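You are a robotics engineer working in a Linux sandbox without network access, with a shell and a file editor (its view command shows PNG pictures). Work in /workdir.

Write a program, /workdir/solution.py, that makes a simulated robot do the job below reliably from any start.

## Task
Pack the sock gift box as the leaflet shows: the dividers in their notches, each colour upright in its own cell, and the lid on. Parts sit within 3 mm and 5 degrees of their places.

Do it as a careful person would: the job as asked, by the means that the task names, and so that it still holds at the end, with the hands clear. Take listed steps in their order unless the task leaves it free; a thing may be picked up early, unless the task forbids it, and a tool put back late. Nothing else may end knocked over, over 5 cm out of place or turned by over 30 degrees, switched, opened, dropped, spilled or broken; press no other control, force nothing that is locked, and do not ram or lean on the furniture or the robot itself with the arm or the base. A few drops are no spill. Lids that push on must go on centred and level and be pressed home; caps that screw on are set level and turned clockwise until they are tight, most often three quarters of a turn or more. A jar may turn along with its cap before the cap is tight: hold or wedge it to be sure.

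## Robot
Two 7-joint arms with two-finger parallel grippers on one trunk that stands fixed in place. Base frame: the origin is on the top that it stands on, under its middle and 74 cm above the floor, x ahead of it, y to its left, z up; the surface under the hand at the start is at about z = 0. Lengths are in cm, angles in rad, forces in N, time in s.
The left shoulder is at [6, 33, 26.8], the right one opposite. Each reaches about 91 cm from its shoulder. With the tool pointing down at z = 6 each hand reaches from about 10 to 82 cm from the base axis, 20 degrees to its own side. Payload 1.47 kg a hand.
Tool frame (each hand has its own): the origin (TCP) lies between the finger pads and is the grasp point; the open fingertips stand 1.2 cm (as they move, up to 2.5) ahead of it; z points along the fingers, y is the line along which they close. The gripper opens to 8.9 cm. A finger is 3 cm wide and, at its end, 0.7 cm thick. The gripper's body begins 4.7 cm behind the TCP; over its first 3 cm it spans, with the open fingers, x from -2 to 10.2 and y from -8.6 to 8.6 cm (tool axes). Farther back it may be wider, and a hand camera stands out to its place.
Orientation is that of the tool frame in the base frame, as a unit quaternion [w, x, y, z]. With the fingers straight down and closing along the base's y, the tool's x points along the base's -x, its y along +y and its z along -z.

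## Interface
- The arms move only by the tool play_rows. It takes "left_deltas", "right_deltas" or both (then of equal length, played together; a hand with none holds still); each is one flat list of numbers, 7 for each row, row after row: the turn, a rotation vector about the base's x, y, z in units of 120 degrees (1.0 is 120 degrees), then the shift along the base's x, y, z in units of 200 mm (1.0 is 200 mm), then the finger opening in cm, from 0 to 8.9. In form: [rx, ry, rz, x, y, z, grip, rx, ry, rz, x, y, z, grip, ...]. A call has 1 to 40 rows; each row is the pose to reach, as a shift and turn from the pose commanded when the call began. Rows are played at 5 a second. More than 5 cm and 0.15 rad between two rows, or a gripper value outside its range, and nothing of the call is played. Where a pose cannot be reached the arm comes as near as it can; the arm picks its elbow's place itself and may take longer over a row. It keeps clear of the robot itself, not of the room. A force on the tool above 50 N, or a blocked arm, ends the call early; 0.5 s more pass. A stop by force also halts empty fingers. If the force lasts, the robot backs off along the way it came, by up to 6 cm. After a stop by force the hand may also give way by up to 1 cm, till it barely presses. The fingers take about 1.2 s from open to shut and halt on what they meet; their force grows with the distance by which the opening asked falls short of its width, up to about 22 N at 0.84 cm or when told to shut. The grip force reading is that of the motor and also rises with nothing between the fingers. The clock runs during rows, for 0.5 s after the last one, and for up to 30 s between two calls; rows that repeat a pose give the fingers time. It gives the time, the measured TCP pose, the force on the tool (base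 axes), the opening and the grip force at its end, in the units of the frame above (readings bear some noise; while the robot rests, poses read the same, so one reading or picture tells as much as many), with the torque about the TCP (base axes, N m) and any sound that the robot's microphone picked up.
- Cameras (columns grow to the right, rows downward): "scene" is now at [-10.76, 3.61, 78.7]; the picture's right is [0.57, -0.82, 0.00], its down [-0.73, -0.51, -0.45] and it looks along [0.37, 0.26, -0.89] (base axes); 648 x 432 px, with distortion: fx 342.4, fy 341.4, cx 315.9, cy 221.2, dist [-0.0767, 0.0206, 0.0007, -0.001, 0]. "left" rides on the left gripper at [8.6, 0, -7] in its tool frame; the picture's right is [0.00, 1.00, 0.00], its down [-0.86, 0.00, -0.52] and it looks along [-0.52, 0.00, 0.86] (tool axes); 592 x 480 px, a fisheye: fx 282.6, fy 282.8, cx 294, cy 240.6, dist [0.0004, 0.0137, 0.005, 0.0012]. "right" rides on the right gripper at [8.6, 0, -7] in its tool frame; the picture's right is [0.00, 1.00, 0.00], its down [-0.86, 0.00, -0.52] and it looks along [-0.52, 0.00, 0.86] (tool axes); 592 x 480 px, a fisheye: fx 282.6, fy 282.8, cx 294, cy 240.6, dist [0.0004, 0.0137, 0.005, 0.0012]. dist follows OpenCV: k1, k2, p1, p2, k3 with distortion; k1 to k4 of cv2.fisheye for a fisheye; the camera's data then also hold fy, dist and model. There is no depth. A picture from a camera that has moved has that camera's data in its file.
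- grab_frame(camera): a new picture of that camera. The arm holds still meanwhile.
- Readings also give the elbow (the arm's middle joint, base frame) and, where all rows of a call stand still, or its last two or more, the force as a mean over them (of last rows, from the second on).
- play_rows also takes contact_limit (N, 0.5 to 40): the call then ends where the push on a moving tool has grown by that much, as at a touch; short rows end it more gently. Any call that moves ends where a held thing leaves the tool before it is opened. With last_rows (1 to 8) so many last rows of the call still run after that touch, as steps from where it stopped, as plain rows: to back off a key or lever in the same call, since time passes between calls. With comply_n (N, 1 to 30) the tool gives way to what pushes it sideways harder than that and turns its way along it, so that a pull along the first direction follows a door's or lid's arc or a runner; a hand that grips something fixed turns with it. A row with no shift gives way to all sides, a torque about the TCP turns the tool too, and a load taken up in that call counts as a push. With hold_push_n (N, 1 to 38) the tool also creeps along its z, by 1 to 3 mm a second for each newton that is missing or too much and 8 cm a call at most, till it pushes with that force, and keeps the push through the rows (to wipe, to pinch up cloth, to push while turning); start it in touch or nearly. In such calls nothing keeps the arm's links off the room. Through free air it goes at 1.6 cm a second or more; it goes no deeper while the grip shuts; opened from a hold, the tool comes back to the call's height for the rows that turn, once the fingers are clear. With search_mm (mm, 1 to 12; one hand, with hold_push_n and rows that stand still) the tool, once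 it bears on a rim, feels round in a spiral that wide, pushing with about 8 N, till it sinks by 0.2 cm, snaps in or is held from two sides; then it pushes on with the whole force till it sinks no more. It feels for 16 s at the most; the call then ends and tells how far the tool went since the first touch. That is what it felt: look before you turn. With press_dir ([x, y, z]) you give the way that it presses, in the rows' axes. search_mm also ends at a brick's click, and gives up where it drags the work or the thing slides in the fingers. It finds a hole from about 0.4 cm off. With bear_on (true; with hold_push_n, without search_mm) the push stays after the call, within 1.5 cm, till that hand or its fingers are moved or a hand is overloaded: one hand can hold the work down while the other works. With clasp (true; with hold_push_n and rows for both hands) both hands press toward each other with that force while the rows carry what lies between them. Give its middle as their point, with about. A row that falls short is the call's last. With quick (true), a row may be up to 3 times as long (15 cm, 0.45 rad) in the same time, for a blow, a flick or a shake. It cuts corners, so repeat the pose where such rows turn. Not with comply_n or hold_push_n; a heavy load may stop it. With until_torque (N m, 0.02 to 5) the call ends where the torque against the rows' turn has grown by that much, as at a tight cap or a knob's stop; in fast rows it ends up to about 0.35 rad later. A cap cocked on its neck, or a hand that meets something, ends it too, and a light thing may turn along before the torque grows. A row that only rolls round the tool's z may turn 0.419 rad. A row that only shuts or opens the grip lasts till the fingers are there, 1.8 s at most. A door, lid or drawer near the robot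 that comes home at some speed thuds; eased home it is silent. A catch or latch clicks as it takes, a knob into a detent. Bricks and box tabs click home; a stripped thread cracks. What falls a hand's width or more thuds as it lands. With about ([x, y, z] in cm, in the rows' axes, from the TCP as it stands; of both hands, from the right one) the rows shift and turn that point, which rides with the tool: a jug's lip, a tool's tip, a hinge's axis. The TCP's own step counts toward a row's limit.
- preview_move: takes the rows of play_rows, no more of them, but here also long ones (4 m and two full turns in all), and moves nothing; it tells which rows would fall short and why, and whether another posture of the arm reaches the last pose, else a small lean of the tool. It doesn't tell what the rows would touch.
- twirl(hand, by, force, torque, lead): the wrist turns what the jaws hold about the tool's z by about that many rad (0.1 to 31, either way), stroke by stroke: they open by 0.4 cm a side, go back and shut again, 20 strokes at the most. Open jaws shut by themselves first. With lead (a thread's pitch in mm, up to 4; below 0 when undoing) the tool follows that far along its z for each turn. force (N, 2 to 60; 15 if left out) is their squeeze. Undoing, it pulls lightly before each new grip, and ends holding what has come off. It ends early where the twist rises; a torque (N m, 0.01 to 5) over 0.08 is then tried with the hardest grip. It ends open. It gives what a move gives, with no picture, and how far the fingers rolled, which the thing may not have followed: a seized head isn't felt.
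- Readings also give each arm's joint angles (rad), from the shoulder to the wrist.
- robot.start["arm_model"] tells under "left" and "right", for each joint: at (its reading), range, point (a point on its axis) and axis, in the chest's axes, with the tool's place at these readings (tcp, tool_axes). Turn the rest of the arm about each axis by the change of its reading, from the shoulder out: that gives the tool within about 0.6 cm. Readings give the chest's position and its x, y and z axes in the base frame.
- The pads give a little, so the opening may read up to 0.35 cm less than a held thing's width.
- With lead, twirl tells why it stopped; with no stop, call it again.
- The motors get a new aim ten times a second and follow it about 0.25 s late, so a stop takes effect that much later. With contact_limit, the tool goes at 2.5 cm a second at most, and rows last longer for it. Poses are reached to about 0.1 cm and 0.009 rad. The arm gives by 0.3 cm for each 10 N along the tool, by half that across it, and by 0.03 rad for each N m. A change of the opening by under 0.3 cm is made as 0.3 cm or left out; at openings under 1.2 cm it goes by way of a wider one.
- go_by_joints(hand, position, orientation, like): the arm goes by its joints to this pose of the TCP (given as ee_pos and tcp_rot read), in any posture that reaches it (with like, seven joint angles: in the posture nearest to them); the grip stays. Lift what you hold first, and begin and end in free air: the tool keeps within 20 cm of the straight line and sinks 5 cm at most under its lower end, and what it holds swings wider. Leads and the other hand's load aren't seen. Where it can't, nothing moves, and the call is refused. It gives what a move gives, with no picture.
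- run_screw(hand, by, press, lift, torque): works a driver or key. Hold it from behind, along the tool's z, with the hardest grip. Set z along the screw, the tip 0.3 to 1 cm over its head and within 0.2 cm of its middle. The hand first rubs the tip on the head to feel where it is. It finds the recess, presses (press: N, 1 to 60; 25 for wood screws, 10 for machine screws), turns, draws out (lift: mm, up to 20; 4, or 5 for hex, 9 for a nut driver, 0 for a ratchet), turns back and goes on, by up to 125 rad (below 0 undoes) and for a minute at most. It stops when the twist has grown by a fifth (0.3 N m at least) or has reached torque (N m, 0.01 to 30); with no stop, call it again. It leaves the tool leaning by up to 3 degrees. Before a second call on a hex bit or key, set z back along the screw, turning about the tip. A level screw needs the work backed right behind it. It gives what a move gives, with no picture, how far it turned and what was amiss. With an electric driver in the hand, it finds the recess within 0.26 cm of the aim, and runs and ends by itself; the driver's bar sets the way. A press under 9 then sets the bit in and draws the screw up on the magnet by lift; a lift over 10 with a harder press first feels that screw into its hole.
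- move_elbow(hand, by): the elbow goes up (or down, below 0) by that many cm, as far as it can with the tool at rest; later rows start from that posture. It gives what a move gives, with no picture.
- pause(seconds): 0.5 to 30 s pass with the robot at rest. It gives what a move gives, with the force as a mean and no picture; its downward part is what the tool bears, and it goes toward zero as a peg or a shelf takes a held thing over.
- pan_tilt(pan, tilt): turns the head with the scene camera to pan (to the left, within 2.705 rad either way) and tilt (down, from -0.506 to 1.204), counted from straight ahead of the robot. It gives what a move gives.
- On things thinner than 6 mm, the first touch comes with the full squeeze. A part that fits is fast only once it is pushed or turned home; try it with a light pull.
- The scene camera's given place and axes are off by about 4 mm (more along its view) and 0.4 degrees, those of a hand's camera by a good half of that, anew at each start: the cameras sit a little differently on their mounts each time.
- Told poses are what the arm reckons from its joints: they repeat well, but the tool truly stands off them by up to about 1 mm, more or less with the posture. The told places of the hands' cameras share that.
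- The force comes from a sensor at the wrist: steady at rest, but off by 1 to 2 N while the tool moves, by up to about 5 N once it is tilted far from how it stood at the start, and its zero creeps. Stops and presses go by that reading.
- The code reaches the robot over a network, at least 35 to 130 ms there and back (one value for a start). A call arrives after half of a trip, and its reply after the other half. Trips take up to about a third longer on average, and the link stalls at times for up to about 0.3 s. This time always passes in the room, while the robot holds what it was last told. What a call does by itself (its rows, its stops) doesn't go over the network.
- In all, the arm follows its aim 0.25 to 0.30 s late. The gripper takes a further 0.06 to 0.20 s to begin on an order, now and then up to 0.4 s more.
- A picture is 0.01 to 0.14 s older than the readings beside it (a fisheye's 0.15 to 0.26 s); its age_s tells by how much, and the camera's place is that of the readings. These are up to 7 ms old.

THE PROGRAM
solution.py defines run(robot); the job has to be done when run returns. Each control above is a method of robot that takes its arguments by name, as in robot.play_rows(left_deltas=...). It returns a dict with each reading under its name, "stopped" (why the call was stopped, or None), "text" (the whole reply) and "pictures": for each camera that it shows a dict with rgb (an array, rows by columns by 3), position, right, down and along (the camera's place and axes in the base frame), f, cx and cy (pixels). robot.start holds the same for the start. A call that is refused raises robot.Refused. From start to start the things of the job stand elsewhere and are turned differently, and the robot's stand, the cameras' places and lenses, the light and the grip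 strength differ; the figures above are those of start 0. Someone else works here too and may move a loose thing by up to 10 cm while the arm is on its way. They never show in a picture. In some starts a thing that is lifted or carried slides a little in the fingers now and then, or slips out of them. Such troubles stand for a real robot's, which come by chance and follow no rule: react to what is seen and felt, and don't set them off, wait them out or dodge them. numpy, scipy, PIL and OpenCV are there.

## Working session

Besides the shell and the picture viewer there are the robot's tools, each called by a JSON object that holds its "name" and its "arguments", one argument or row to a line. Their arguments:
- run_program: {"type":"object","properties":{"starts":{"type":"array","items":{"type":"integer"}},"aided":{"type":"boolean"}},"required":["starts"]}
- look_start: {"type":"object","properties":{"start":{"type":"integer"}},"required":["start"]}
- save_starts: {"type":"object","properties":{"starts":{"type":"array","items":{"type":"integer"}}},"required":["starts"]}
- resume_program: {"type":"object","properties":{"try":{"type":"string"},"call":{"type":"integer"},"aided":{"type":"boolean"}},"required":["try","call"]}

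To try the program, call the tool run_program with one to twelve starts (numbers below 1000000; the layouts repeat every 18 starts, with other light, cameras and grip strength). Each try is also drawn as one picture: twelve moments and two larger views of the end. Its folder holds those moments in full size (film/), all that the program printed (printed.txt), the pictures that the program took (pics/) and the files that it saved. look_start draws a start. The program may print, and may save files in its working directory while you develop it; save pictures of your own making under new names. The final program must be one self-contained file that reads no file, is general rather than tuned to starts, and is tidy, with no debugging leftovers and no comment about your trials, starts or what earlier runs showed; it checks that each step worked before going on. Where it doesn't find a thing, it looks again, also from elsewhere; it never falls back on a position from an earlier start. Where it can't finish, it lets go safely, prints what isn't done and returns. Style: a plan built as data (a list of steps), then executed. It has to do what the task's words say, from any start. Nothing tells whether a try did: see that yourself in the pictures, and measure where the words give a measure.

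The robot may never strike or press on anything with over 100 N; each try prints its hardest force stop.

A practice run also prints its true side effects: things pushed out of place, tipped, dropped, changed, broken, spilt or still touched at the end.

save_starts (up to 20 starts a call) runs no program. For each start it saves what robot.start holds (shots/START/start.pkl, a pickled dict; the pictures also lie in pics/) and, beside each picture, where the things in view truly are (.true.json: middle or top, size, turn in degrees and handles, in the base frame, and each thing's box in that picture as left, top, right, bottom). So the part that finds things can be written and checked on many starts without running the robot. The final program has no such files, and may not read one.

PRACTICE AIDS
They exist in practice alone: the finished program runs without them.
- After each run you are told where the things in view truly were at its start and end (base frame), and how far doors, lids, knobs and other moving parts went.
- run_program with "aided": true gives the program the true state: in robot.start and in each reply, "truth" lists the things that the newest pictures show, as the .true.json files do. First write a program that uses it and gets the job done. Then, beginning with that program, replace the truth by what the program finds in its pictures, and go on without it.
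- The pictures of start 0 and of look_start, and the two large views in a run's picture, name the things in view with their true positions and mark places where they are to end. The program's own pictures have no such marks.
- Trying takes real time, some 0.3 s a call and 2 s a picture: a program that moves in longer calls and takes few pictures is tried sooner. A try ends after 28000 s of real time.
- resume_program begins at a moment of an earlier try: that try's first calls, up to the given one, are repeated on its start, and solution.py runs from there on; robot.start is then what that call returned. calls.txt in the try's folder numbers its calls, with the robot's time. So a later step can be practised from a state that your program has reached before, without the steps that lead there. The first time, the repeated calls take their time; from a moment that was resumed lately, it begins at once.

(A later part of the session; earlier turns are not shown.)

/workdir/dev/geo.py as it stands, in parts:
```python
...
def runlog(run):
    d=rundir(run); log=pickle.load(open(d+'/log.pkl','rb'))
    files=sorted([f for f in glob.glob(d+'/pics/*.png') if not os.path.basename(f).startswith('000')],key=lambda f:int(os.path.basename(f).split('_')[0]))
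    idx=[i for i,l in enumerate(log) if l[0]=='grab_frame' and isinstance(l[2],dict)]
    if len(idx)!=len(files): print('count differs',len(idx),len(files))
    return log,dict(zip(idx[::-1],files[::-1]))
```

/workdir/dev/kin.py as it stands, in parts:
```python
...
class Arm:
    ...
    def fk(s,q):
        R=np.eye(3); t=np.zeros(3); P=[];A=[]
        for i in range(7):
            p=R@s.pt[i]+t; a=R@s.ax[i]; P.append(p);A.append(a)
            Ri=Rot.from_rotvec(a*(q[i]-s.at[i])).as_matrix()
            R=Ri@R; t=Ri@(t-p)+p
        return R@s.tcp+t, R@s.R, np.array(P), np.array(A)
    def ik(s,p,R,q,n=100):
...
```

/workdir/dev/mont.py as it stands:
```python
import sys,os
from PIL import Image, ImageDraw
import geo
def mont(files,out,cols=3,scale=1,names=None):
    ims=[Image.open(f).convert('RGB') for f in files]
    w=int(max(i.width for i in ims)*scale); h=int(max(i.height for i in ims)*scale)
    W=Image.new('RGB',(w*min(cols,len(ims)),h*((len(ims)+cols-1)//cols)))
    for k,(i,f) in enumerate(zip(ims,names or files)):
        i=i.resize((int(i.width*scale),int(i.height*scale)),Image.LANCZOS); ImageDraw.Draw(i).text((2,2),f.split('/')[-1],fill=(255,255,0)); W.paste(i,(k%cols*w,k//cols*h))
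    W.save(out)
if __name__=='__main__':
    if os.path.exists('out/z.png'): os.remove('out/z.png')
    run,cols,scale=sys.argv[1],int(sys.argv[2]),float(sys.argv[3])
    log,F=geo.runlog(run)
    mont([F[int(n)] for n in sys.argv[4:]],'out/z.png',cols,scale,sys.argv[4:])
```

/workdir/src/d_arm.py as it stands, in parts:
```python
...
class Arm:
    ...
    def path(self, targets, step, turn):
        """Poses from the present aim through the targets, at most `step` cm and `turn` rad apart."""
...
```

```bash
cd /workdir && cat dev/n.sh dev/mk.sh dev/mkd.sh dev/sub.py dev/tr.py dev/moves.py dev/calls.py dev/mm.py; ls; sh dev/n.sh 022 200
```

```text
# notable lines of a run's notes
for d in runs/$1*; do echo "== $d"; grep -E "STOP|TROUBLE|MOVED|FAILED|none|None|SEEK|seek|RECHECK|DROP |at grip|relay$3" $d/notes.txt | sed 's/divider//; s/truth/T/; s/  */ /g' | cut -c1-${2:-150}; done
# build with emulated drops: sh dev/mk.sh "{4:(1,.5)}"
sh build.sh; cat dev/drop.py >> solution.py; echo "note.hook = _Dropper($1); note.limit = ${2:-1500}" >> solution.py
sh dev/mk.sh "$1" $2
cat >> solution.py <<'F'
_pack = Packer.pack
def _only_dividers(s, part):
    if isinstance(part, Divider): return _pack(s, part)
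Packer.pack = _only_dividers; Packer.recheck = lambda s: None
F
python -c "import ast;ast.parse(open('solution.py').read())"
def sub(path, a, b):
    path='src/'+dict(a='a_core',b='b_fit',c='c_parts',d='d_arm',e='e_pack',z='z_dev')[path]+'.py'
    s=open(path).read(); assert s.count(a)==1,(path,a,s.count(a)); open(path,'w').write(s.replace(a,b))
import sys,geo
log,F=geo.runlog(sys.argv[1]); a,b=int(sys.argv[2]),int(sys.argv[3]); names=sys.argv[4:]; last={}
for i in range(a,min(b+1,len(log))):
    if log[i][0]=='grab_frame':
        print(i,log[i][1]['camera'],[(t['name'].split()[0],*t['centre'],t['yaw'],t['tilt']) for t in log[i][2].get('truth',[]) if any(n in t['name'] for n in names) and 'lid' not in t['name'] or 'lid' in names and 'lid' in t['name']])
import sys,geo,numpy as np
for run in sys.argv[2:]:
    log,F=geo.runlog(run); last=None; out=[]
    for i,(n,kw,r) in enumerate(log):
        if n!='grab_frame' or not isinstance(r,dict): continue
        for t in r.get('truth',[]):
            if t['name']==sys.argv[1]:
                c=np.array(t['centre'][:2]+[t['yaw']/8])
                if last is not None and np.abs(c-last[1]).max()>.25: out.append(f"{last[0]}->{i}: {np.round((c-last[1])*[1,1,8],1)}")
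                last=(i,c)
    print(run,'; '.join(out))
import sys,geo,numpy as np
log,F=geo.runlog(sys.argv[1]); a,b=int(sys.argv[2]),int(sys.argv[3])
for i in range(a,min(b+1,len(log))):
    n,kw,r=log[i]
    if not isinstance(r,dict): print(i,n,'REFUSED',r); continue
    h='left' if 'left_deltas' in kw or kw.get('hand')=='left' else 'right'
    if n in('play_rows','go_by_joints','pause'):
        print(i,n[:4],h,len(kw.get(h+'_deltas',[]))//7,'t',r['time'],r[h+'_ee_pos'],'F',r[h+'_contact_force'],'M',r[h+'_moment'],'w',r[h+'_grip_width'],r['stopped'] or '',[(k,r[k]) for k in r if k not in log[0][2] and 'allow' not in k and 'mean force' not in k and k!='truth'] or '', *([r[h+'_joint angles']] if len(sys.argv)>4 else []))
    elif n=='grab_frame': print(i,'pic',kw['camera'])
    else: print(i,n,r['text'][:200])
import sys; sys.path.insert(0,'dev')
import geo,os
from mont import mont
if os.path.exists('out/z.png'): os.remove('out/z.png')
fs=[geo.runlog(a.split(':')[0])[1][int(a.split(':')[1])] for a in sys.argv[3:]]
mont(fs,'out/z.png',int(sys.argv[1]),float(sys.argv[2]),sys.argv[3:])
build.sh
dev
out
pics
runs
shots
solution.py
src
src_v1
src_v2
src_v3
start0
== runs/022_start24
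99 DROP short 0 6 [19.2, 52.77, 13.19]
100 TROUBLE the short slipped from the fingers
122 SEEK short [19.2 52.77 13.19] (([17.69, 50.74, 3.1 ]), 0) T [([14.7, 52.3, 3.1], -126.0, 0), ([17.6, 50.6, 3.1], -126.0, 0)]
163 DROP short 0 5 [16.44, 54.73, 12.3]
164 TROUBLE the short slipped from the fingers
185 seek 0.97 11686
185 SEEK short [16.44 54.73 12.3 ] (([16.12, 51.62, 2.47]), 91) T [([16.1, 51.6, 2.5], -129.0, 90)]
189 short left cost 0.1 relay
== runs/022_start27
42 DROP long 0 6 [34.02, 51.3, 13.19]
43 TROUBLE the long slipped from the fingers
65 seek 0.94 28908
65 SEEK long [34.02 51.3 13.19] (([37.32, 47.32, 0.53]), 84) T [([37.4, 47.1, 0.2], -117.0, 90)]
69 long left cost 0.7 relay
73 TROUBLE the fingers met something on the way to the long 
91 seek 0.93 35570
91 SEEK long [39.01 46.47 0.34] (([37.32, 47.22, 0.57]), 82) T [([37.4, 47.1, 0.2], -117.0, 90)]
94 long left cost 1.9 relay
99 TROUBLE the fingers met something on the way to the long 
118 seek 0.93 35713
118 SEEK long [39. 46.37 0.3 ] (([37.33, 47.22, 0.63]), 81) T [([37.4, 47.1, 0.2], -117.0, 90)]
121 long left cost 2.0 relay
125 TROUBLE the fingers met something on the way to the long 
143 seek 0.88 35833
143 SEEK long [39.01 46.37 0.34] (([37.33, 47.26, 0.37]), 102) T [([37.4, 47.1, 0.2], -117.0, 90)]
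146 long left cost 4.1 relay
149 TROUBLE the left hand met something
168 seek 0.93 36281
168 SEEK long [38.99 46.42 0.77] (([37.36, 47.23, 0.49]), 83) T [([37.4, 47.1, 0.2], -117.0, 90)]
171 long left cost 2.7 relay
180 TROUBLE the grip on the long was 0.0 cm wide
180 FAILED _only_s ['long divider']
== runs/022_start28
76 DROP short 0 7 [35.73, 48.29, 13.19]
77 TROUBLE the short slipped from the fingers
96 SEEK short [35.73 48.29 13.19] (([34.59, 50.65, 3.1 ]), 0) T [([28.3, 48.0, 3.1], -66.0, 0), ([31.4, 49.4, 3.1], -66.0, 0), ([34.5, 50.6, 3.1], -66.0, 0)]
138 DROP short 0 6 [30.31, 52.12, 13.2]
139 TROUBLE the short slipped from the fingers
161 SEEK short [30.31 52.12 13.2 ] (([31.33, 49.65, 3.1 ]), 0) T [([28.3, 48.0, 3.1], -66.0, 0), ([31.3, 49.5, 3.1], -66.0, 0)]
== runs/022_start29
71 DROP short 0 7 [23.46, 54.33, 13.19]
72 TROUBLE the short slipped from the fingers
94 seek 0.94 14209
94 SEEK short [23.46 54.33 13.19] (([21.26, 52.15, 2.81]), 75) T [([16.1, 53.4, 3.1], -105.0, 0), ([19.2, 52.5, 3.1], -105.0, 8), ([21.2, 52.1, 2.9], -105.0, 73)]
138 seek 0.94 14737
138 SEEK short [23.03 51.67 2.3 ] (([21.35, 52.03, 2.54]), 86) T [([15.6, 53.3, 3.1], -105.0, 0), ([21.3, 52.0, 2.5], -106.0, 90)]
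183 seek 0.93 14773
183 SEEK short [23.17 51.52 2.42] (([21.38, 52.04, 2.64]), 86) T [([21.3, 52.0, 2.5], -106.0, 90)]
187 short left cost 0.3 relay
195 TROUBLE the grip on the short was 0.0 cm wide
216 seek 0.91 14627
216 SEEK short [23.2 51.52 2.49] (([20.13, 52.37, 2.46]), 89) T [([20.0, 52.4, 2.5], -105.0, 90)]
220 short left cost 0.3 relay
227 DROP short 1 3 [19.18, 54.25, 17.82]
228 TROUBLE the short slipped from the fingers
248 seek 0.92 10349
248 SEEK short [19.18 54.25 17.82] (([19.88, 53.28, 2.51]), 86) T [([19.8, 53.3, 2.5], -93.0, 90)]
252 short left cost 0.3 relay
260 TROUBLE the grip on the short was 0.0 cm wide
280 seek 0.92 12895
280 SEEK short [21.77 53.17 2.39] (([18.45, 53.42, 2.54]), 91) T [([18.4, 53.4, 2.5], -93.0, 90)]
284 short left cost 0.1 relay
332 MOVED (scene) pink [18.5 -5.5] [20.25 -1. ]
== runs/022_start32
69 DROP short 0 5 [25.24, 59.49, 12.25]
70 TROUBLE the short slipped from the fingers
92 seek 0.95 13912
92 SEEK short [25.24 59.49 12.25] (([25.11, 56.2 , 2.54]), 91) T [([18.0, 61.0, 3.1], -125.0, 0), ([20.8, 59.1, 3.1], -125.0, 0), ([25.2, 56.2, 2.5], -125.0, 90)]
136 seek 0.96 12561
136 SEEK short [23.55 57.28 2.58] (([25.17, 56.23, 2.47]), 91) T [([18.1, 61.0, 3.1], -124.0, 0), ([25.2, 56.2, 2.5], -125.0, 90)]
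148 DROP short 0 5 [19.64, 63.27, 12.33]
149 TROUBLE the short slipped from the fingers
171 seek 0.98 11838
171 SEEK short [19.64 63.27 12.33] (([25.13, 56.22, 2.49]), 90) T [([18.0, 60.9, 3.1], -124.0, 0), ([25.2, 56.2, 2.5], -125.0, 90)]
175 short left cost 0.0 relay
188 TROUBLE the right hand met something
247 SEEK short [23.6 57.3 2.5] (([17.99, 61.24, 3.1 ]), 0) T [([18.0, 61.2, 3.1], -125.0, 0)]
279 MOVED (scene) orange [20. -6.5] [23. -0.5]
== runs/022_start33
69 DROP short 0 5 [14.83, 50.36, 12.34]
70 TROUBLE the short slipped from the fingers
91 SEEK short [14.83 50.36 12.34] (([14.61, 48.07, 3.1 ]), 0) T [([11.1, 47.9, 3.1], -98.0, 0), ([14.6, 48.1, 3.1], -98.0, 0), ([17.8, 46.9, 3.1], -98.0, 0)]
156 TROUBLE no arm reaches the short and its place
168 SEEK short [10.88 46.68 1.2 ] (([11.09, 47.84, 3.1 ]), 0) T [([11.1, 47.9, 3.1], -98.0, 0)]
181 DROP short 0 7 [11.44, 50.83, 13.22]
182 TROUBLE the short slipped from the fingers
202 SEEK short [11.44 50.83 13.22] (([11.11, 48.01, 3.1 ]), 0) T [([11.1, 48.0, 3.1], -99.0, 0)]
```

```bash
cd /workdir && for r in 22_29 22_32; do for n in pink orange green; do echo -n "$n: "; python - <<E
import sys; sys.path.insert(0,'dev')
import geo,numpy as np
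log,F=geo.runlog('$r'); last=None; out=[]
for i,(n,kw,r) in enumerate(log):
    if n!='grab_frame' or not isinstance(r,dict): continue
    for t in r.get('truth',[]):
        if '$n' in t['name']:
            c=np.array(t['centre'][:2])
            if last is not None and np.abs(c-last[1]).max()>.25: out.append(f"{last[0]}->{i}: {last[1]} {c}")
            last=(i,c)
print('$r',out)
E
done; done; python dev/calls.py 22_29 284 332 j | cut -c1-220; python dev/calls.py 22_32 176 215 j | cut -c1-220
```

```text
pink: 22_29 ['271->313: [19.  -5.1] [20.9 -0.6]']
orange: 22_29 []
green: 22_29 ['271->313: [21.8  3. ] [22.1  4. ]']
pink: 22_32 []
orange: 22_32 ['162->216: [20.7 -6.8] [23.7 -0.7]']
green: 22_32 []
284 preview_move every row is in reach
285 play left 9 t 524.6 [18.35, 53.47, 16.99] F [0.3, 0.3, 0.2] M [-0.05, 0.03, 0.0] w 5.04   [-0.115, -0.3, -0.771, 2.436, 2.897, -0.925, 0.803]
286 play left 15 t 528.2 [18.41, 53.43, 10.72] F [0.1, 0.3, 0.2] M [-0.05, 0.0, 0.0] w 5.0   [-0.058, -0.129, -0.916, 2.51, 3.005, -0.703, 0.653]
287 play left 9 t 530.8 [18.38, 53.38, 7.21] F [0.1, 0.4, 0.4] M [-0.07, 0.01, -0.01] w 5.04   [0.691, -0.084, -1.686, 2.539, 3.023, -0.586, 0.625]
288 play left 15 t 533.9 [18.44, 53.41, 4.64] F [0.5, -0.4, 1.1] M [-0.03, 0.05, 0.02] w 5.0 stopped in row 13 (left hand): the force on the tool changed by as much as was asked; the commanded pose now lies on the row's 
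289 play left 3 t 535.2 [18.42, 53.43, 4.84] F [0.3, 0.2, -0.1] M [-0.05, 0.05, 0.0] w 5.04   [0.892, -0.26, -1.77, 2.576, 2.672, -0.55, 1.042]
290 play left 3 t 537.1 [18.42, 53.43, 4.85] F [-0.1, 0.0, 0.6] M [-0.01, 0.01, 0.0] w 3.76   [0.89, -0.26, -1.768, 2.576, 2.672, -0.55, 1.042]
291 play left 11 t 540.0 [18.41, 53.45, 12.65] F [0.3, 0.5, -0.2] M [-0.09, 0.05, -0.01] w 3.76   [0.335, -0.398, -1.136, 2.519, 2.67, -0.84, 1.073]
292 play left 10 t 542.7 [11.23, 62.57, 21.98] F [0.3, 0.0, 0.2] M [0.0, 0.03, -0.01] w 3.76   [0.368, -0.726, -1.236, 2.196, 2.433, -1.309, 0.412]
293 go_b left 0 t 543.9 [11.24, 62.52, 22.01] F [0.3, 0.4, 0.1] M [-0.06, 0.05, 0.0] w 3.76   [0.232, -0.447, -1.299, 2.149, 2.677, -1.169, 0.117]
294 go_b right 0 t 548.3 [26.99, 14.02, 33.0] F [0.0, -0.1, -0.5] M [0.06, -0.04, 0.0] w 0.0   [2.44, 1.101, -1.662, 2.67, -0.213, -1.354, 1.187]
295 play left 23 t 553.6 [33.42, 30.31, 19.63] F [0.4, 0.3, 0.0] M [-0.06, 0.05, -0.01] w 3.76   [1.709, -0.55, -1.237, 2.276, 2.588, -1.157, -0.864]
296 play left 6 t 555.5 [32.03, 24.87, 19.28] F [0.3, 0.3, -0.1] M [-0.05, 0.03, -0.01] w 3.76   [1.915, -0.559, -1.232, 2.292, 2.578, -1.154, -0.991]
297 play right 35 t 563.8 [26.99, 14.02, 17.02] F [0.1, 0.4, -0.3] M [0.02, -0.02, -0.03] w 3.48   [1.897, 1.0, -0.766, 2.541, 0.225, -1.651, 2.26]
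298 play right 15 t 567.5 [29.53, 19.44, 17.05] F [0.1, 0.2, 0.0] M [-0.01, -0.01, -0.01] w 3.48  [('the right wrist leant on something, up to 14 N', '')] [1.848, 1.03, -0.773, 2.347, 0.194, -1.508, 2.243]
299 play right 3 t 569.4 [29.54, 19.53, 16.95] F [0.9, 1.4, -0.2] M [-0.13, -0.25, -0.15] w 0.32  [('the right wrist leant on something, up to 17 N', '')] [1.855, 1.023, -0.775, 2.351, 0.194, -1.494, 2.234]
300 play left 3 t 570.9 [32.07, 24.88, 19.28] F [0.6, -0.7, 2.0] M [-0.02, 0.05, 0.0] w 4.16   [1.906, -0.559, -1.222, 2.297, 2.573, -1.15, -0.991]
301 play left 3 t 572.6 [32.06, 24.88, 19.28] F [0.2, 0.3, -0.1] M [-0.06, 0.03, 0.0] w 5.76   [1.906, -0.559, -1.222, 2.297, 2.573, -1.15, -0.991]
302 play left 9 t 575.1 [32.21, 24.8, 25.26] F [0.3, 0.3, -0.1] M [-0.05, 0.05, 0.0] w 5.76   [1.868, -0.581, -1.11, 2.169, 2.62, -1.319, -1.012]
303 play right 33 t 582.4 [29.52, 19.53, 16.98] F [-0.1, 0.2, -0.1] M [0.0, -0.02, -0.04] w 0.28   [1.88, 1.047, -0.801, 2.351, 0.206, -1.492, 0.675]
304 play left 5 t 584.5 [33.24, 27.54, 25.25] F [0.3, 0.0, 0.4] M [-0.02, 0.04, 0.0] w 3.48   [1.789, -0.637, -1.091, 2.185, 2.566, -1.33, -1.054]
305 play left 14 t 588.0 [33.25, 27.54, 19.31] F [0.3, 0.4, 0.1] M [-0.07, 0.05, -0.01] w 3.48   [1.824, -0.613, -1.206, 2.307, 2.513, -1.162, -1.031]
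306 play left 3 t 590.1 [33.24, 27.55, 19.3] F [-0.4, 0.9, 0.1] M [-0.08, 0.06, -0.05] w 0.28   [1.824, -0.613, -1.206, 2.307, 2.513, -1.164, -1.031]
307 play right 3 t 591.4 [29.52, 19.53, 16.98] F [0.2, 0.3, -0.2] M [0.01, -0.02, 0.01] w 0.64   [1.88, 1.047, -0.801, 2.351, 0.208, -1.492, 0.674]
308 play right 3 t 593.1 [29.53, 19.53, 16.98] F [-0.3, 0.4, -0.2] M [0.01, -0.03, -0.07] w 2.24   [1.88, 1.047, -0.801, 2.351, 0.208, -1.492, 0.674]
309 play right 9 t 595.6 [27.0, 14.04, 17.02] F [-0.4, 0.3, -0.3] M [0.02, -0.03, -0.07] w 2.24   [1.922, 1.011, -0.787, 2.545, 0.234, -1.637, 0.684]
310 play right 13 t 598.9 [27.05, 14.02, 32.97] F [0.0, 0.4, -0.7] M [0.08, -0.05, -0.02] w 2.24   [2.374, 0.37, -1.323, 2.7, -0.07, -1.248, 0.384]
311 go_b right 0 t 602.7 [36.89, -41.27, 28.0] F [-0.6, 0.1, -0.4] M [-0.02, -0.07, 0.02] w 2.24   [-0.243, -0.546, -0.017, 2.395, -0.005, 1.292, 0.007]
312 play left 13 t 606.0 [24.93, 27.78, 9.39] F [0.2, 0.5, 0.2] M [-0.08, 0.02, 0.01] w 0.28   [1.868, -0.841, -1.161, 2.782, 2.213, -1.026, -1.494]
313 pic left
314 play right 22 t 611.7 [29.07, 5.84, 16.06] F [-0.1, 0.3, -0.4] M [-0.05, -0.01, 0.01] w 0.0   [0.269, 0.035, 0.77, 2.217, -0.03, 0.902, 1.058]
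315 pic right
316 play left 4 t 613.6 [24.51, 27.77, 10.37] F [0.4, 0.5, 0.1] M [-0.09, 0.06, -0.02] w 0.28   [1.775, -0.815, -0.93, 2.896, 2.189, -1.002, -1.339]
317 play left 18 t 617.9 [24.49, 27.68, 7.64] F [0.1, 0.6, 0.3] M [-0.1, 0.04, -0.03] w 0.28   [1.808, -0.717, -1.007, 2.937, 2.112, -0.873, -1.274]
318 play left 5 t 619.7 [24.03, 27.59, 7.64] F [1.1, 0.9, 0.5] M [-0.13, 0.08, 0.0] w 0.28   [1.806, -0.719, -0.984, 2.95, 2.122, -0.871, -1.257]
319 play left 7 t 621.8 [24.49, 27.73, 7.03] F [0.0, 0.8, 0.0] M [-0.09, 0.05, 0.01] w 0.28   [1.887, -0.763, -1.223, 2.824, 2.173, -0.909, -1.466]
320 play left 3 t 623.1 [24.62, 27.69, 7.03] F [0.3, 0.6, 0.1] M [-0.07, 0.02, 0.01] w 0.28   [1.892, -0.761, -1.229, 2.819, 2.171, -0.909, -1.466]
321 play left 18 t 626.8 [24.58, 27.66, 4.77] F [0.0, 0.4, 1.0] M [-0.07, 0.06, 0.0] w 0.28 stopped in row 15 (left hand): the force on the tool changed by as much as was asked; the commanded pose now lies on the row's l
322 play left 6 t 628.2 [24.6, 27.65, 4.76] F [0.1, 0.5, 0.6] M [-0.08, 0.02, -0.01] w 0.28 stopped in row 4 (left hand): the force on the tool changed by as much as was asked; the commanded pose now lies on the row's li
323 play left 6 t 630.0 [25.09, 27.23, 4.76] F [-0.3, 0.9, 0.1] M [-0.07, 0.03, -0.06] w 0.28   [1.991, -0.686, -1.351, 2.82, 2.107, -0.81, -1.414]
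324 play left 3 t 631.9 [25.1, 27.22, 4.75] F [0.2, 0.5, 0.0] M [-0.09, 0.02, -0.02] w 0.6   [1.993, -0.686, -1.351, 2.82, 2.107, -0.808, -1.414]
325 play left 3 t 633.6 [25.1, 27.22, 4.75] F [0.3, 0.5, 0.1] M [-0.09, 0.04, -0.01] w 2.0   [1.993, -0.686, -1.351, 2.82, 2.107, -0.808, -1.414]
326 play left 7 t 635.7 [25.1, 27.23, 11.77] F [0.3, 0.5, -0.1] M [-0.1, 0.04, -0.01] w 2.0   [1.838, -0.836, -1.077, 2.738, 2.295, -1.072, -1.539]
327 pic left
328 pic right
329 play left 23 t 641.4 [24.68, 51.55, 20.19] F [0.4, 0.4, -0.1] M [-0.07, 0.07, -0.01] w 2.0   [0.785, -0.661, -1.114, 2.347, 2.508, -1.203, -0.438]
330 play left 15 t 645.1 [11.21, 62.5, 21.97] F [0.5, 0.4, -0.1] M [-0.07, 0.08, -0.01] w 2.0   [0.248, -0.496, -1.279, 2.162, 2.628, -1.183, 0.173]
331 play right 22 t 650.2 [36.85, -41.23, 28.0] F [0.0, 0.5, -0.5] M [-0.08, 0.02, 0.0] w 0.0   [-0.209, -0.548, -0.038, 2.395, -0.024, 1.293, 0.023]
332 pic scene
176 play left 9 t 324.4 [25.07, 56.14, 16.94] F [0.3, -0.1, 0.1] M [0.02, 0.05, -0.02] w 4.97   [0.82, -0.337, -1.471, 2.231, 2.731, -0.986, 0.559]
177 play left 15 t 327.9 [25.1, 56.22, 10.68] F [0.4, 0.0, 0.1] M [0.0, 0.06, -0.02] w 4.97   [1.089, -0.387, -1.745, 2.314, 2.609, -0.829, 0.677]
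178 play left 9 t 330.3 [25.11, 56.23, 7.2] F [0.5, 0.0, 0.0] M [0.0, 0.08, -0.01] w 4.97   [1.227, -0.438, -1.881, 2.353, 2.505, -0.752, 0.78]
179 play left 15 t 333.4 [25.17, 56.22, 4.6] F [0.2, 0.2, 0.9] M [-0.04, 0.02, -0.02] w 4.97 stopped in row 13 (left hand): the force on the tool changed by as much as was asked; the commanded pose now lies on the row's 
180 play left 3 t 334.6 [25.17, 56.22, 4.67] F [0.1, 0.0, 0.2] M [0.0, 0.02, -0.02] w 4.97   [1.325, -0.478, -1.976, 2.375, 2.419, -0.698, 0.867]
181 play left 3 t 336.2 [25.16, 56.27, 4.76] F [0.4, -0.2, 1.3] M [-0.01, 0.02, -0.01] w 3.8   [1.323, -0.478, -1.976, 2.374, 2.423, -0.7, 0.869]
182 play left 11 t 339.0 [25.13, 56.27, 12.55] F [0.3, -0.1, 0.1] M [0.03, 0.06, -0.02] w 3.8   [1.007, -0.377, -1.662, 2.292, 2.644, -0.878, 0.651]
183 play left 10 t 341.6 [11.22, 62.54, 22.04] F [0.1, -0.1, -0.1] M [0.02, 0.02, -0.02] w 3.8   [0.3, -0.599, -1.258, 2.176, 2.538, -1.234, 0.283]
184 go_b right 0 t 346.7 [26.95, 14.04, 32.97] F [0.7, 0.4, 1.5] M [-0.23, 0.09, 0.12] w 0.0   [2.449, 1.094, -1.665, 2.672, -0.22, -1.342, 1.18]
185 play left 23 t 351.9 [33.39, 30.32, 19.53] F [0.2, 0.0, -0.1] M [0.01, 0.05, -0.02] w 3.8   [1.71, -0.688, -1.147, 2.346, 2.454, -1.187, -0.693]
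186 play left 6 t 353.7 [31.91, 24.96, 19.24] F [0.2, 0.0, -0.1] M [0.02, 0.03, -0.02] w 3.8   [1.897, -0.696, -1.131, 2.368, 2.45, -1.178, -0.84]
187 play right 35 t 362.9 [27.14, 13.96, 17.34] F [1.1, 0.1, 1.5] M [-0.22, 0.08, 0.19] w 3.47  [('the right wrist leant on something, up to 44 N', ''), ('hardest press of base, trunk or arm so far', '43 N')] [1.892, 0.9
188 play right 15 t 364.1 [27.58, 14.4, 17.41] F [1.2, 0.1, 1.4] M [-0.22, 0.08, 0.21] w 3.47 stopped in row 4 (right hand): the arm was blocked (hand on something outside); the commanded pose is now the measured one [('
189 paus right 0 t 366.1 [27.61, 14.39, 17.39] F [0.0, 0.3, 0.4] M [-0.13, 0.04, 0.1] w 3.47  [('the right wrist leant on something, up to 21 N', ''), ('hardest press of base, trunk or arm so far', '56 N'), ('stops so fa
190 play left 3 t 367.3 [31.91, 24.95, 19.24] F [0.3, 0.0, 0.3] M [0.02, 0.05, -0.02] w 3.8  [('the right wrist leant on something, up to 18 N', ''), ('hardest press of base, trunk or arm so far', '56 N'), ('stops so far
191 play right 3 t 368.5 [27.67, 14.39, 17.44] F [1.1, 0.5, 1.7] M [-0.26, 0.1, 0.16] w 3.47  [('the right wrist leant on something, up to 16 N', ''), ('hardest press of base, trunk or arm so far', '56 N'), ('stops so fa
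192 play right 4 t 369.9 [27.61, 14.4, 18.81] F [1.2, 0.4, 1.5] M [-0.24, 0.08, 0.17] w 3.47  [('the right wrist leant on something, up to 16 N', ''), ('hardest press of base, trunk or arm so far', '56 N'), ('stops so fa
193 play left 23 t 375.1 [16.93, 60.53, 21.66] F [0.1, -0.4, 0.4] M [0.05, 0.02, -0.02] w 3.8  [('hardest press of base, trunk or arm so far', '56 N'), ('stops so far', 1)] [0.49, -0.595, -1.25, 2.196, 2.538, -1.223, 0.1
194 play left 6 t 376.9 [11.22, 62.52, 22.02] F [0.3, -0.2, 0.0] M [0.04, 0.04, -0.01] w 3.8  [('hardest press of base, trunk or arm so far', '56 N'), ('stops so far', 1)] [0.297, -0.581, -1.269, 2.169, 2.557, -1.229, 0.
195 play right 12 t 379.9 [27.58, 14.42, 32.79] F [0.9, 0.1, 1.9] M [-0.28, 0.1, 0.15] w 3.47  [('hardest press of base, trunk or arm so far', '56 N'), ('stops so far', 1)] [2.262, 0.337, -1.204, 2.679, -0.056, -1.255, -
196 go_b right 0 t 383.6 [36.92, -41.26, 28.07] F [0.2, -0.2, -0.1] M [0.03, 0.02, 0.02] w 3.47  [('hardest press of base, trunk or arm so far', '56 N'), ('stops so far', 1)] [-0.241, -0.546, -0.017, 2.391, -0.009, 1.293
197 go_b right 0 t 389.0 [26.94, 14.07, 32.96] F [1.2, 0.5, 2.0] M [-0.3, 0.11, 0.17] w 3.47  [('hardest press of base, trunk or arm so far', '56 N'), ('stops so far', 1)] [2.443, 1.1, -1.663, 2.67, -0.216, -1.347, 1.182
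198 play left 23 t 394.2 [33.35, 30.3, 19.57] F [0.2, -0.3, 0.2] M [0.05, 0.04, -0.02] w 3.8  [('hardest press of base, trunk or arm so far', '56 N'), ('stops so far', 1)] [1.71, -0.672, -1.152, 2.34, 2.464, -1.185, -0.7
199 play left 6 t 396.0 [31.89, 24.94, 19.23] F [0.2, 0.1, 0.4] M [-0.01, 0.04, -0.02] w 3.8  [('hardest press of base, trunk or arm so far', '56 N'), ('stops so far', 1)] [1.895, -0.682, -1.136, 2.363, 2.459, -1.173, -0
200 play right 35 t 404.6 [26.99, 14.08, 17.0] F [0.9, 0.2, 1.6] M [-0.24, 0.09, 0.15] w 3.47  [('hardest press of base, trunk or arm so far', '56 N'), ('stops so far', 1)] [1.892, 0.99, -0.756, 2.543, 0.222, -1.646, -0.
201 play right 14 t 408.0 [29.58, 19.52, 17.02] F [0.8, 0.1, 1.9] M [-0.29, 0.11, 0.15] w 3.47  [('the right wrist leant on something, up to 12 N', ''), ('hardest press of base, trunk or arm so far', '56 N'), ('stops so 
202 play right 3 t 410.0 [29.54, 19.48, 16.98] F [1.6, 0.4, 1.7] M [-0.29, 0.14, 0.21] w 0.28  [('the right wrist leant on something, up to 10 N', ''), ('hardest press of base, trunk or arm so far', '56 N'), ('stops so f
203 play left 3 t 411.4 [31.9, 24.94, 19.25] F [0.3, 0.0, 0.2] M [0.02, 0.05, -0.01] w 4.21  [('the right wrist leant on something, up to 11 N', ''), ('hardest press of base, trunk or arm so far', '56 N'), ('stops so far
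204 play left 3 t 413.0 [31.9, 24.94, 19.25] F [0.3, 0.0, 0.3] M [0.02, 0.05, -0.02] w 5.8  [('the right wrist leant on something, up to 5 N', ''), ('hardest press of base, trunk or arm so far', '56 N'), ('stops so far',
205 play left 9 t 415.4 [31.76, 25.01, 25.3] F [0.3, 0.0, 0.0] M [0.02, 0.05, -0.03] w 5.8  [('the right wrist leant on something, up to 5 N', ''), ('hardest press of base, trunk or arm so far', '56 N'), ('stops so far',
206 play right 33 t 422.6 [29.49, 19.49, 16.96] F [1.3, 0.3, 1.8] M [-0.27, 0.1, 0.19] w 0.28  [('the right wrist leant on something, up to 9 N', ''), ('hardest press of base, trunk or arm so far', '56 N'), ('stops so fa
207 play left 5 t 424.8 [33.15, 27.52, 25.32] F [0.2, -0.1, 0.3] M [0.02, 0.03, -0.02] w 3.52  [('hardest press of base, trunk or arm so far', '56 N'), ('stops so far', 1)] [1.868, -0.742, -1.084, 2.203, 2.489, -1.393, -
208 play left 15 t 428.4 [33.16, 27.5, 19.25] F [0.1, -0.2, 0.4] M [0.04, 0.01, -0.01] w 3.52  [('hardest press of base, trunk or arm so far', '56 N'), ('stops so far', 1)] [1.887, -0.726, -1.197, 2.328, 2.424, -1.229, -
209 play left 3 t 430.2 [33.17, 27.5, 19.24] F [0.7, -0.5, 0.2] M [0.04, 0.03, 0.05] w 0.32  [('hardest press of base, trunk or arm so far', '56 N'), ('stops so far', 1)] [1.887, -0.724, -1.197, 2.328, 2.424, -1.227, -0.
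210 play right 3 t 431.9 [29.52, 19.49, 17.04] F [0.5, 0.1, 1.8] M [-0.27, 0.09, 0.1] w 0.6  [('hardest press of base, trunk or arm so far', '56 N'), ('stops so far', 1)] [1.405, 0.819, -0.274, 2.335, 0.07, -1.548, 0.197
211 play right 3 t 433.5 [29.52, 19.49, 17.04] F [0.7, 0.2, 1.8] M [-0.27, 0.09, 0.12] w 2.28  [('hardest press of base, trunk or arm so far', '56 N'), ('stops so far', 1)] [1.405, 0.819, -0.274, 2.335, 0.07, -1.548, 0.1
212 play right 9 t 435.9 [27.03, 13.99, 16.96] F [1.0, -0.1, 1.8] M [-0.28, 0.1, 0.18] w 2.28  [('hardest press of base, trunk or arm so far', '56 N'), ('stops so far', 1)] [1.876, 0.976, -0.74, 2.545, 0.218, -1.648, 0.6
213 play right 13 t 439.1 [26.97, 14.01, 33.0] F [0.9, 0.4, 1.3] M [-0.2, 0.07, 0.14] w 2.28  [('hardest press of base, trunk or arm so far', '56 N'), ('stops so far', 1)] [2.271, 0.264, -1.182, 2.704, -0.037, -1.241, 0.
214 go_b right 0 t 443.0 [36.88, -41.27, 28.02] F [0.1, -0.4, 0.1] M [0.04, 0.01, 0.01] w 2.28  [('hardest press of base, trunk or arm so far', '56 N'), ('stops so far', 1)] [-0.237, -0.546, -0.021, 2.393, -0.01, 1.295, 
215 play left 14 t 446.4 [29.44, 29.66, 9.38] F [0.1, -0.1, 0.5] M [0.03, 0.01, -0.03] w 0.28  [('hardest press of base, trunk or arm so far', '56 N'), ('stops so far', 1)] [1.929, -1.049, -1.309, 2.677, 2.037, -1.218, -
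```

```bash
cd /workdir && python dev/calls.py 22_27 66 75 | cut -c1-220; python dev/calls.py 22_27 169 182 | cut -c1-220; python dev/tr.py 22_27 60 66 rack long; python dev/mm.py 3 0.8 22_27:57 22_27:61 22_27:65; cat runs/022_start27/calls.txt | sed -n 50,66p | cut -c1-100
```

```text
66 play left 23 t 141.7 [15.03, 62.15, 21.9] F [0.2, 0.3, 0.2] M [-0.04, 0.02, 0.0] w 0.0  
67 play left 7 t 143.7 [11.25, 62.53, 22.01] F [0.1, 0.2, 0.1] M [-0.03, 0.02, 0.01] w 0.0  
68 preview_move every row is in reach
69 preview_move every row is in reach
70 play left 14 t 148.2 [37.74, 47.1, 17.04] F [0.0, 0.3, -0.1] M [-0.04, 0.01, 0.02] w 5.0  
71 play left 19 t 152.6 [37.73, 47.06, 8.73] F [-0.2, 0.2, -0.1] M [-0.03, -0.03, 0.01] w 5.0  
72 play left 10 t 155.2 [37.71, 47.11, 5.18] F [0.0, 0.5, 0.1] M [-0.07, 0.0, 0.01] w 5.0  
73 play left 15 t 157.1 [37.65, 47.18, 4.16] F [-0.1, 0.3, -0.2] M [-0.05, -0.01, 0.0] w 5.0 stopped in row 6 (left hand): the force on the tool changed by as much as was asked; the commanded pose now lies on the row's l
74 paus right 0 t 159.1 [36.88, -41.28, 27.99] F [0.4, -0.4, 0.1] M [0.05, 0.04, 0.0] w 0.0  
75 play left 3 t 160.3 [37.66, 47.17, 4.16] F [-0.2, 0.2, -0.3] M [-0.03, -0.03, 0.0] w 5.0  
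169 play left 26 t 323.2 [11.21, 62.54, 21.97] F [-0.2, 0.0, 0.3] M [0.01, -0.03, 0.0] w 0.0  
170 preview_move every row is in reach
171 preview_move every row is in reach
172 play left 23 t 329.5 [33.21, 46.39, 17.75] F [-0.3, 0.3, 0.0] M [-0.04, -0.05, 0.01] w 5.0  
173 play left 7 t 331.6 [35.17, 41.6, 17.05] F [-0.2, 0.4, 0.0] M [-0.05, -0.02, 0.01] w 5.0  
174 play left 19 t 336.0 [35.21, 41.64, 8.64] F [0.0, 0.4, 0.1] M [-0.05, 0.01, 0.02] w 5.0  
175 play left 9 t 338.4 [35.23, 41.63, 5.15] F [-0.2, 0.1, 0.0] M [-0.02, -0.03, 0.01] w 5.0  
176 play left 15 t 341.4 [34.93, 41.76, 2.67] F [-0.2, 0.6, 0.5] M [-0.07, -0.03, 0.01] w 5.0 stopped in row 12 (left hand): the force on the tool changed by as much as was asked; the commanded pose now lies on the row's
177 play left 3 t 342.6 [34.91, 41.74, 2.82] F [-0.1, 0.3, -0.2] M [-0.03, 0.0, 0.01] w 5.0  
178 play left 3 t 344.6 [34.91, 41.74, 2.81] F [-0.2, 0.2, -0.2] M [-0.03, -0.03, 0.01] w 0.0  
179 play left 3 t 346.0 [34.91, 41.74, 2.84] F [-0.4, 0.1, 1.1] M [-0.01, -0.01, 0.01] w 0.4  
180 play left 3 t 347.4 [34.92, 41.73, 2.84] F [-0.4, 0.2, -0.1] M [-0.03, -0.05, 0.0] w 1.48  
181 paus right 0 t 349.5 [36.88, -41.29, 28.0] F [0.0, 0.1, 0.0] M [0.0, -0.01, -0.02] w 0.0  
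182 play left 3 t 350.7 [34.92, 41.73, 2.84] F [-0.1, 0.3, -0.1] M [-0.05, -0.01, 0.0] w 1.48  
50 112.3 s play_rows
51 117.6 s play_rows
52 119.4 s play_rows
53 123.8 s play_rows
54 123.9 s preview_move
55 126.9 s play_rows
56 127.0 s grab_frame
57 127.1 s preview_move
58 132.1 s play_rows
59 132.4 s grab_frame
60 132.6 s preview_move
61 132.7 s preview_move
62 132.7 s preview_move
63 132.8 s preview_move
64 132.9 s preview_move
65 132.9 s preview_move
66 133.0 s preview_moveTraceback (most recent call last):
  File "/workdir/dev/mm.py", line 5, in <module>
    fs=[geo.runlog(a.split(':')[0])[1][int(a.split(':')[1])] for a in sys.argv[3:]]
        ~~~~~~~~~~~~~~~~~~~~~~~~~~~~~~^^^^^^^^^^^^^^^^^^^^^^
KeyError: 61
```

```bash
cd /workdir && ls runs/022_start32 runs/022_start32/film; cat dev/kin.py; python dev/mm.py 2 0.9 22_27:56 22_27:59; grep -n "leant" -r runs/*/calls.txt | head
```

```text
runs/022_start32:
backdrop.png
calls.txt
eyes.pkl
film
film.png
log.pkl
notes.txt
pics
printed.txt
seeks.pkl
solution.py

runs/022_start32/film:
00_0s.png
01_22s.png
02_55s.png
03_80s.png
04_108s.png
05_146s.png
06_192s.png
07_247s.png
08_309s.png
09_389s.png
10_483s.png
11_557s.png
import numpy as np, pickle
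from scipy.spatial.transform import Rotation as Rot
class Arm:
    def __init__(s,m,chest):
        s.at=np.array(m['at']); s.rng=np.array(m['range']); s.pt=np.array(m['point'])+chest; s.ax=np.array(m['axis']); s.ax/=np.linalg.norm(s.ax,axis=1)[:,None]
        s.tcp=np.array(m['tcp'])+chest; s.R=np.array(m['tool_axes']).T
    def fk(s,q):
        R=np.eye(3); t=np.zeros(3); P=[];A=[]
        for i in range(7):
            p=R@s.pt[i]+t; a=R@s.ax[i]; P.append(p);A.append(a)
            Ri=Rot.from_rotvec(a*(q[i]-s.at[i])).as_matrix()
            R=Ri@R; t=Ri@(t-p)+p
        return R@s.tcp+t, R@s.R, np.array(P), np.array(A)
    def ik(s,p,R,q,n=100):
        q=np.array(q,float)
        for _ in range(n):
            p0,R0,P,A=s.fk(q)
            e=np.r_[p-p0,20*Rot.from_matrix(R@R0.T).as_rotvec()]
            if np.linalg.norm(e)<.01: break
            J=np.vstack([np.cross(A,p0-P).T,20*A.T])
            dq=J.T@np.linalg.solve(J@J.T+np.eye(6)*1.0,e)
            dq*=min(1,.3/np.abs(dq).max())
            q=np.clip(q+dq,s.rng[:,0],s.rng[:,1])
        return q,np.linalg.norm(e)
def down(yaw):
    return Rot.from_euler('z',yaw).as_matrix()@np.diag([-1.,1,-1])Traceback (most recent call last):
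  File "/workdir/dev/mm.py", line 5, in <module>
    fs=[geo.runlog(a.split(':')[0])[1][int(a.split(':')[1])] for a in sys.argv[3:]]
        ~~~~~~~~~~~~~~~~~~~~~~~~~~~~~~^^^^^^^^^^^^^^^^^^^^^^
KeyError: 56
```

View /workdir/out/z.png

```text
The path /workdir/out/z.png does not exist. Please provide a valid path.
```

```bash
cd /workdir && python - <<'E'
import sys; sys.path.insert(0,'dev')
import geo,numpy as np,pickle
from kin import *
np.set_printoptions(precision=1,suppress=True)
log,F=geo.runlog('22_32')
print(sorted(k for k in geo.runlog('22_27')[1])[:30])
st=log[0][2]
A=Arm(st['arm_model']['right'],np.array(st['chest position']))
print(A.rng)
for i in (184,187,200,201,206,210):
    r=log[i][2]; p,R,P,Ax=A.fk(r['right_joint angles'])
    print(i,p,r['right_elbow'],P[3:].tolist().__repr__()[:0]); print(np.round(P[2:],1).tolist())
E
```

```text
[7, 9, 11, 13, 15, 20, 22, 24, 26, 28, 30, 38, 41, 54, 57, 81, 84, 108, 111, 133, 136, 158, 161]
[[-3.1  3.1]
 [-2.   2.1]
 [-3.1  3.1]
 [-0.1  3.2]
 [-3.1  3.1]
 [-1.7  3.1]
 [-3.1  3.1]]
184 [26.9 14.1 33. ] [-10.5, -12.5, 40.69] 
[[-14.0, -16.4, 40.3], [-10.5, -12.5, 40.7], [23.0, -11.3, 30.2], [23.0, -11.3, 30.2], [20.6, 0.5, 33.0]]
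187 [27.2 14.  17.4] [1.09, -6.7, 39.9] 
[[-1.7, -9.8, 43.1], [1.1, -6.7, 39.9], [21.0, -10.3, 11.2], [21.0, -10.3, 11.2], [20.9, 0.4, 17.3]]
200 [26.9 14.1 17. ] [0.99, -6.6, 39.7] 
[[-1.7, -9.7, 42.9], [1.0, -6.6, 39.7], [20.8, -10.3, 11.0], [20.8, -10.3, 11.0], [20.7, 0.4, 17.0]]
201 [29.5 19.5 17. ] [2.2, -6.08, 39.0] 
[[-0.7, -9.0, 42.2], [2.2, -6.1, 39.0], [23.3, -4.8, 10.9], [23.3, -4.8, 10.9], [23.3, 5.9, 17.1]]
206 [29.5 19.5 16.9] [11.48, -8.7, 43.11] 
[[9.5, -11.8, 46.8], [11.5, -8.7, 43.1], [20.6, -3.6, 9.5], [20.6, -3.6, 9.5], [23.3, 5.9, 17.0]]
210 [29.5 19.5 17. ] [11.48, -8.7, 43.11] 
[[9.5, -11.9, 46.8], [11.5, -8.7, 43.1], [20.6, -3.6, 9.6], [20.6, -3.6, 9.6], [23.3, 5.9, 17.1]]
```

View /workdir/runs/022_start32/film/09_389s.png

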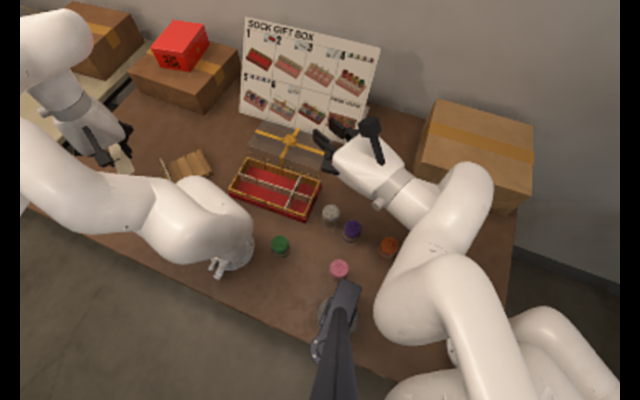

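```bash
cd /workdir && python - <<'E'
import sys; sys.path.insert(0,'dev')
import geo,numpy as np,pickle
from kin import *
np.set_printoptions(precision=2,suppress=True)
log,F=geo.runlog('22_32')
st=log[0][2]
for h,idx in (('left',(199,205,207,208)),('right',(200,201,206,212))):
    A=Arm(st['arm_model'][h],np.array(st['chest position']))
    for i in idx:
        r=log[i][2]; q=r[h+'_joint angles']; p,R,P,Ax=A.fk(q)
        for dz in (0,4,8,11):
            q,e=A.ik(p+[0,0,dz],R,q)
            print(h,i,dz,q,round(e,2),A.fk(q)[2][5])
E
python dev/mm.py 2 0.9 22_27:54 22_27:57
```

```text
left 199 0 [ 1.9  -0.68 -1.14  2.36  2.46 -1.17 -0.85] 0.0 [34.4  18.35 44.11]
left 199 4 [ 1.87 -0.7  -1.06  2.28  2.5  -1.28 -0.87] 0.0 [34.55 18.42 48.11]
left 199 8 [ 1.87 -0.7  -1.    2.19  2.54 -1.39 -0.89] 0.0 [34.68 18.48 52.12]
left 199 11 [ 1.88 -0.7  -0.97  2.11  2.57 -1.47 -0.91] 0.0 [34.78 18.53 55.12]
left 205 0 [ 1.88 -0.71 -1.02  2.24  2.52 -1.35 -0.87] 0.0 [34.48 18.34 50.09]
left 205 4 [ 1.89 -0.71 -0.97  2.14  2.56 -1.45 -0.89] 0.0 [34.61 18.4  54.09]
left 205 8 [ 1.91 -0.69 -0.94  2.02  2.59 -1.56 -0.91] 0.0 [34.74 18.47 58.09]
left 205 11 [ 1.93 -0.67 -0.93  1.92  2.6  -1.63 -0.93] 0.0 [34.84 18.52 61.09]
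left 207 0 [ 1.87 -0.74 -1.08  2.2   2.49 -1.39 -0.95] 0.0 [36.92 20.86 49.95]
left 207 4 [ 1.87 -0.73 -1.03  2.1   2.53 -1.49 -0.97] 0.0 [37.05 20.94 53.95]
left 207 8 [ 1.89 -0.72 -1.    1.99  2.56 -1.59 -0.99] 0.0 [37.17 21.01 57.95]
left 207 11 [ 1.9  -0.68 -0.99  1.89  2.59 -1.66 -1.02] 0.01 [37.42 21.17 60.95]
left 208 0 [ 1.89 -0.73 -1.2   2.33  2.42 -1.23 -0.92] 0.0 [36.74 20.74 43.95]
left 208 4 [ 1.87 -0.73 -1.12  2.25  2.47 -1.33 -0.94] 0.0 [36.9  20.83 47.95]
left 208 8 [ 1.86 -0.73 -1.06  2.15  2.51 -1.44 -0.96] 0.0 [37.04 20.91 51.95]
left 208 11 [ 1.87 -0.72 -1.02  2.07  2.54 -1.51 -0.98] 0.0 [37.13 20.96 54.95]
right 200 0 [ 1.89  0.99 -0.76  2.54  0.22 -1.65 -0.95] 0.0 [ 20.83 -10.3   10.95]
right 200 4 [ 1.96  0.85 -0.85  2.61  0.14 -1.58 -0.99] 0.0 [ 20.62 -10.21  14.78]
right 200 8 [ 2.04  0.7  -0.96  2.65  0.05 -1.49 -1.05] 0.0 [ 20.29 -10.06  18.54]
right 200 11 [ 2.12  0.57 -1.05  2.68 -0.   -1.41 -1.11] 0.0 [19.91 -9.88 21.3 ]
right 201 0 [ 1.84  1.02 -0.76  2.35  0.19 -1.5  -0.97] 0.0 [23.28 -4.79 10.93]
right 201 4 [ 1.89  0.89 -0.84  2.41  0.12 -1.44 -0.99] 0.0 [23.16 -4.73 14.83]
right 201 8 [ 1.95  0.76 -0.92  2.45  0.05 -1.37 -1.03] 0.0 [22.96 -4.64 18.69]
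right 201 11 [ 2.01  0.66 -0.98  2.47 -0.01 -1.31 -1.06] 0.0 [22.75 -4.55 21.54]
right 206 0 [ 1.41  0.82 -0.27  2.33  0.07 -1.55  0.2 ] 0.0 [20.63 -3.61  9.54]
right 206 4 [ 1.42  0.68 -0.3   2.4   0.04 -1.48  0.18] 0.0 [20.51 -3.56 13.51]
right 206 8 [ 1.44  0.54 -0.32  2.45  0.02 -1.39  0.16] 0.0 [20.35 -3.49 17.48]
right 206 11 [ 1.46  0.44 -0.33  2.47  0.01 -1.31  0.14] 0.0 [20.21 -3.42 20.46]
right 212 0 [ 1.88  0.98 -0.74  2.54  0.22 -1.65  0.63] 0.0 [ 20.71 -10.33  10.91]
right 212 4 [ 1.94  0.83 -0.83  2.61  0.14 -1.58  0.59] 0.0 [ 20.49 -10.23  14.74]
right 212 8 [ 2.02  0.68 -0.94  2.66  0.05 -1.49  0.53] 0.0 [ 20.14 -10.07  18.5 ]
right 212 11 [ 2.1   0.55 -1.03  2.68 -0.   -1.41  0.46] 0.0 [19.74 -9.89 21.26]
```

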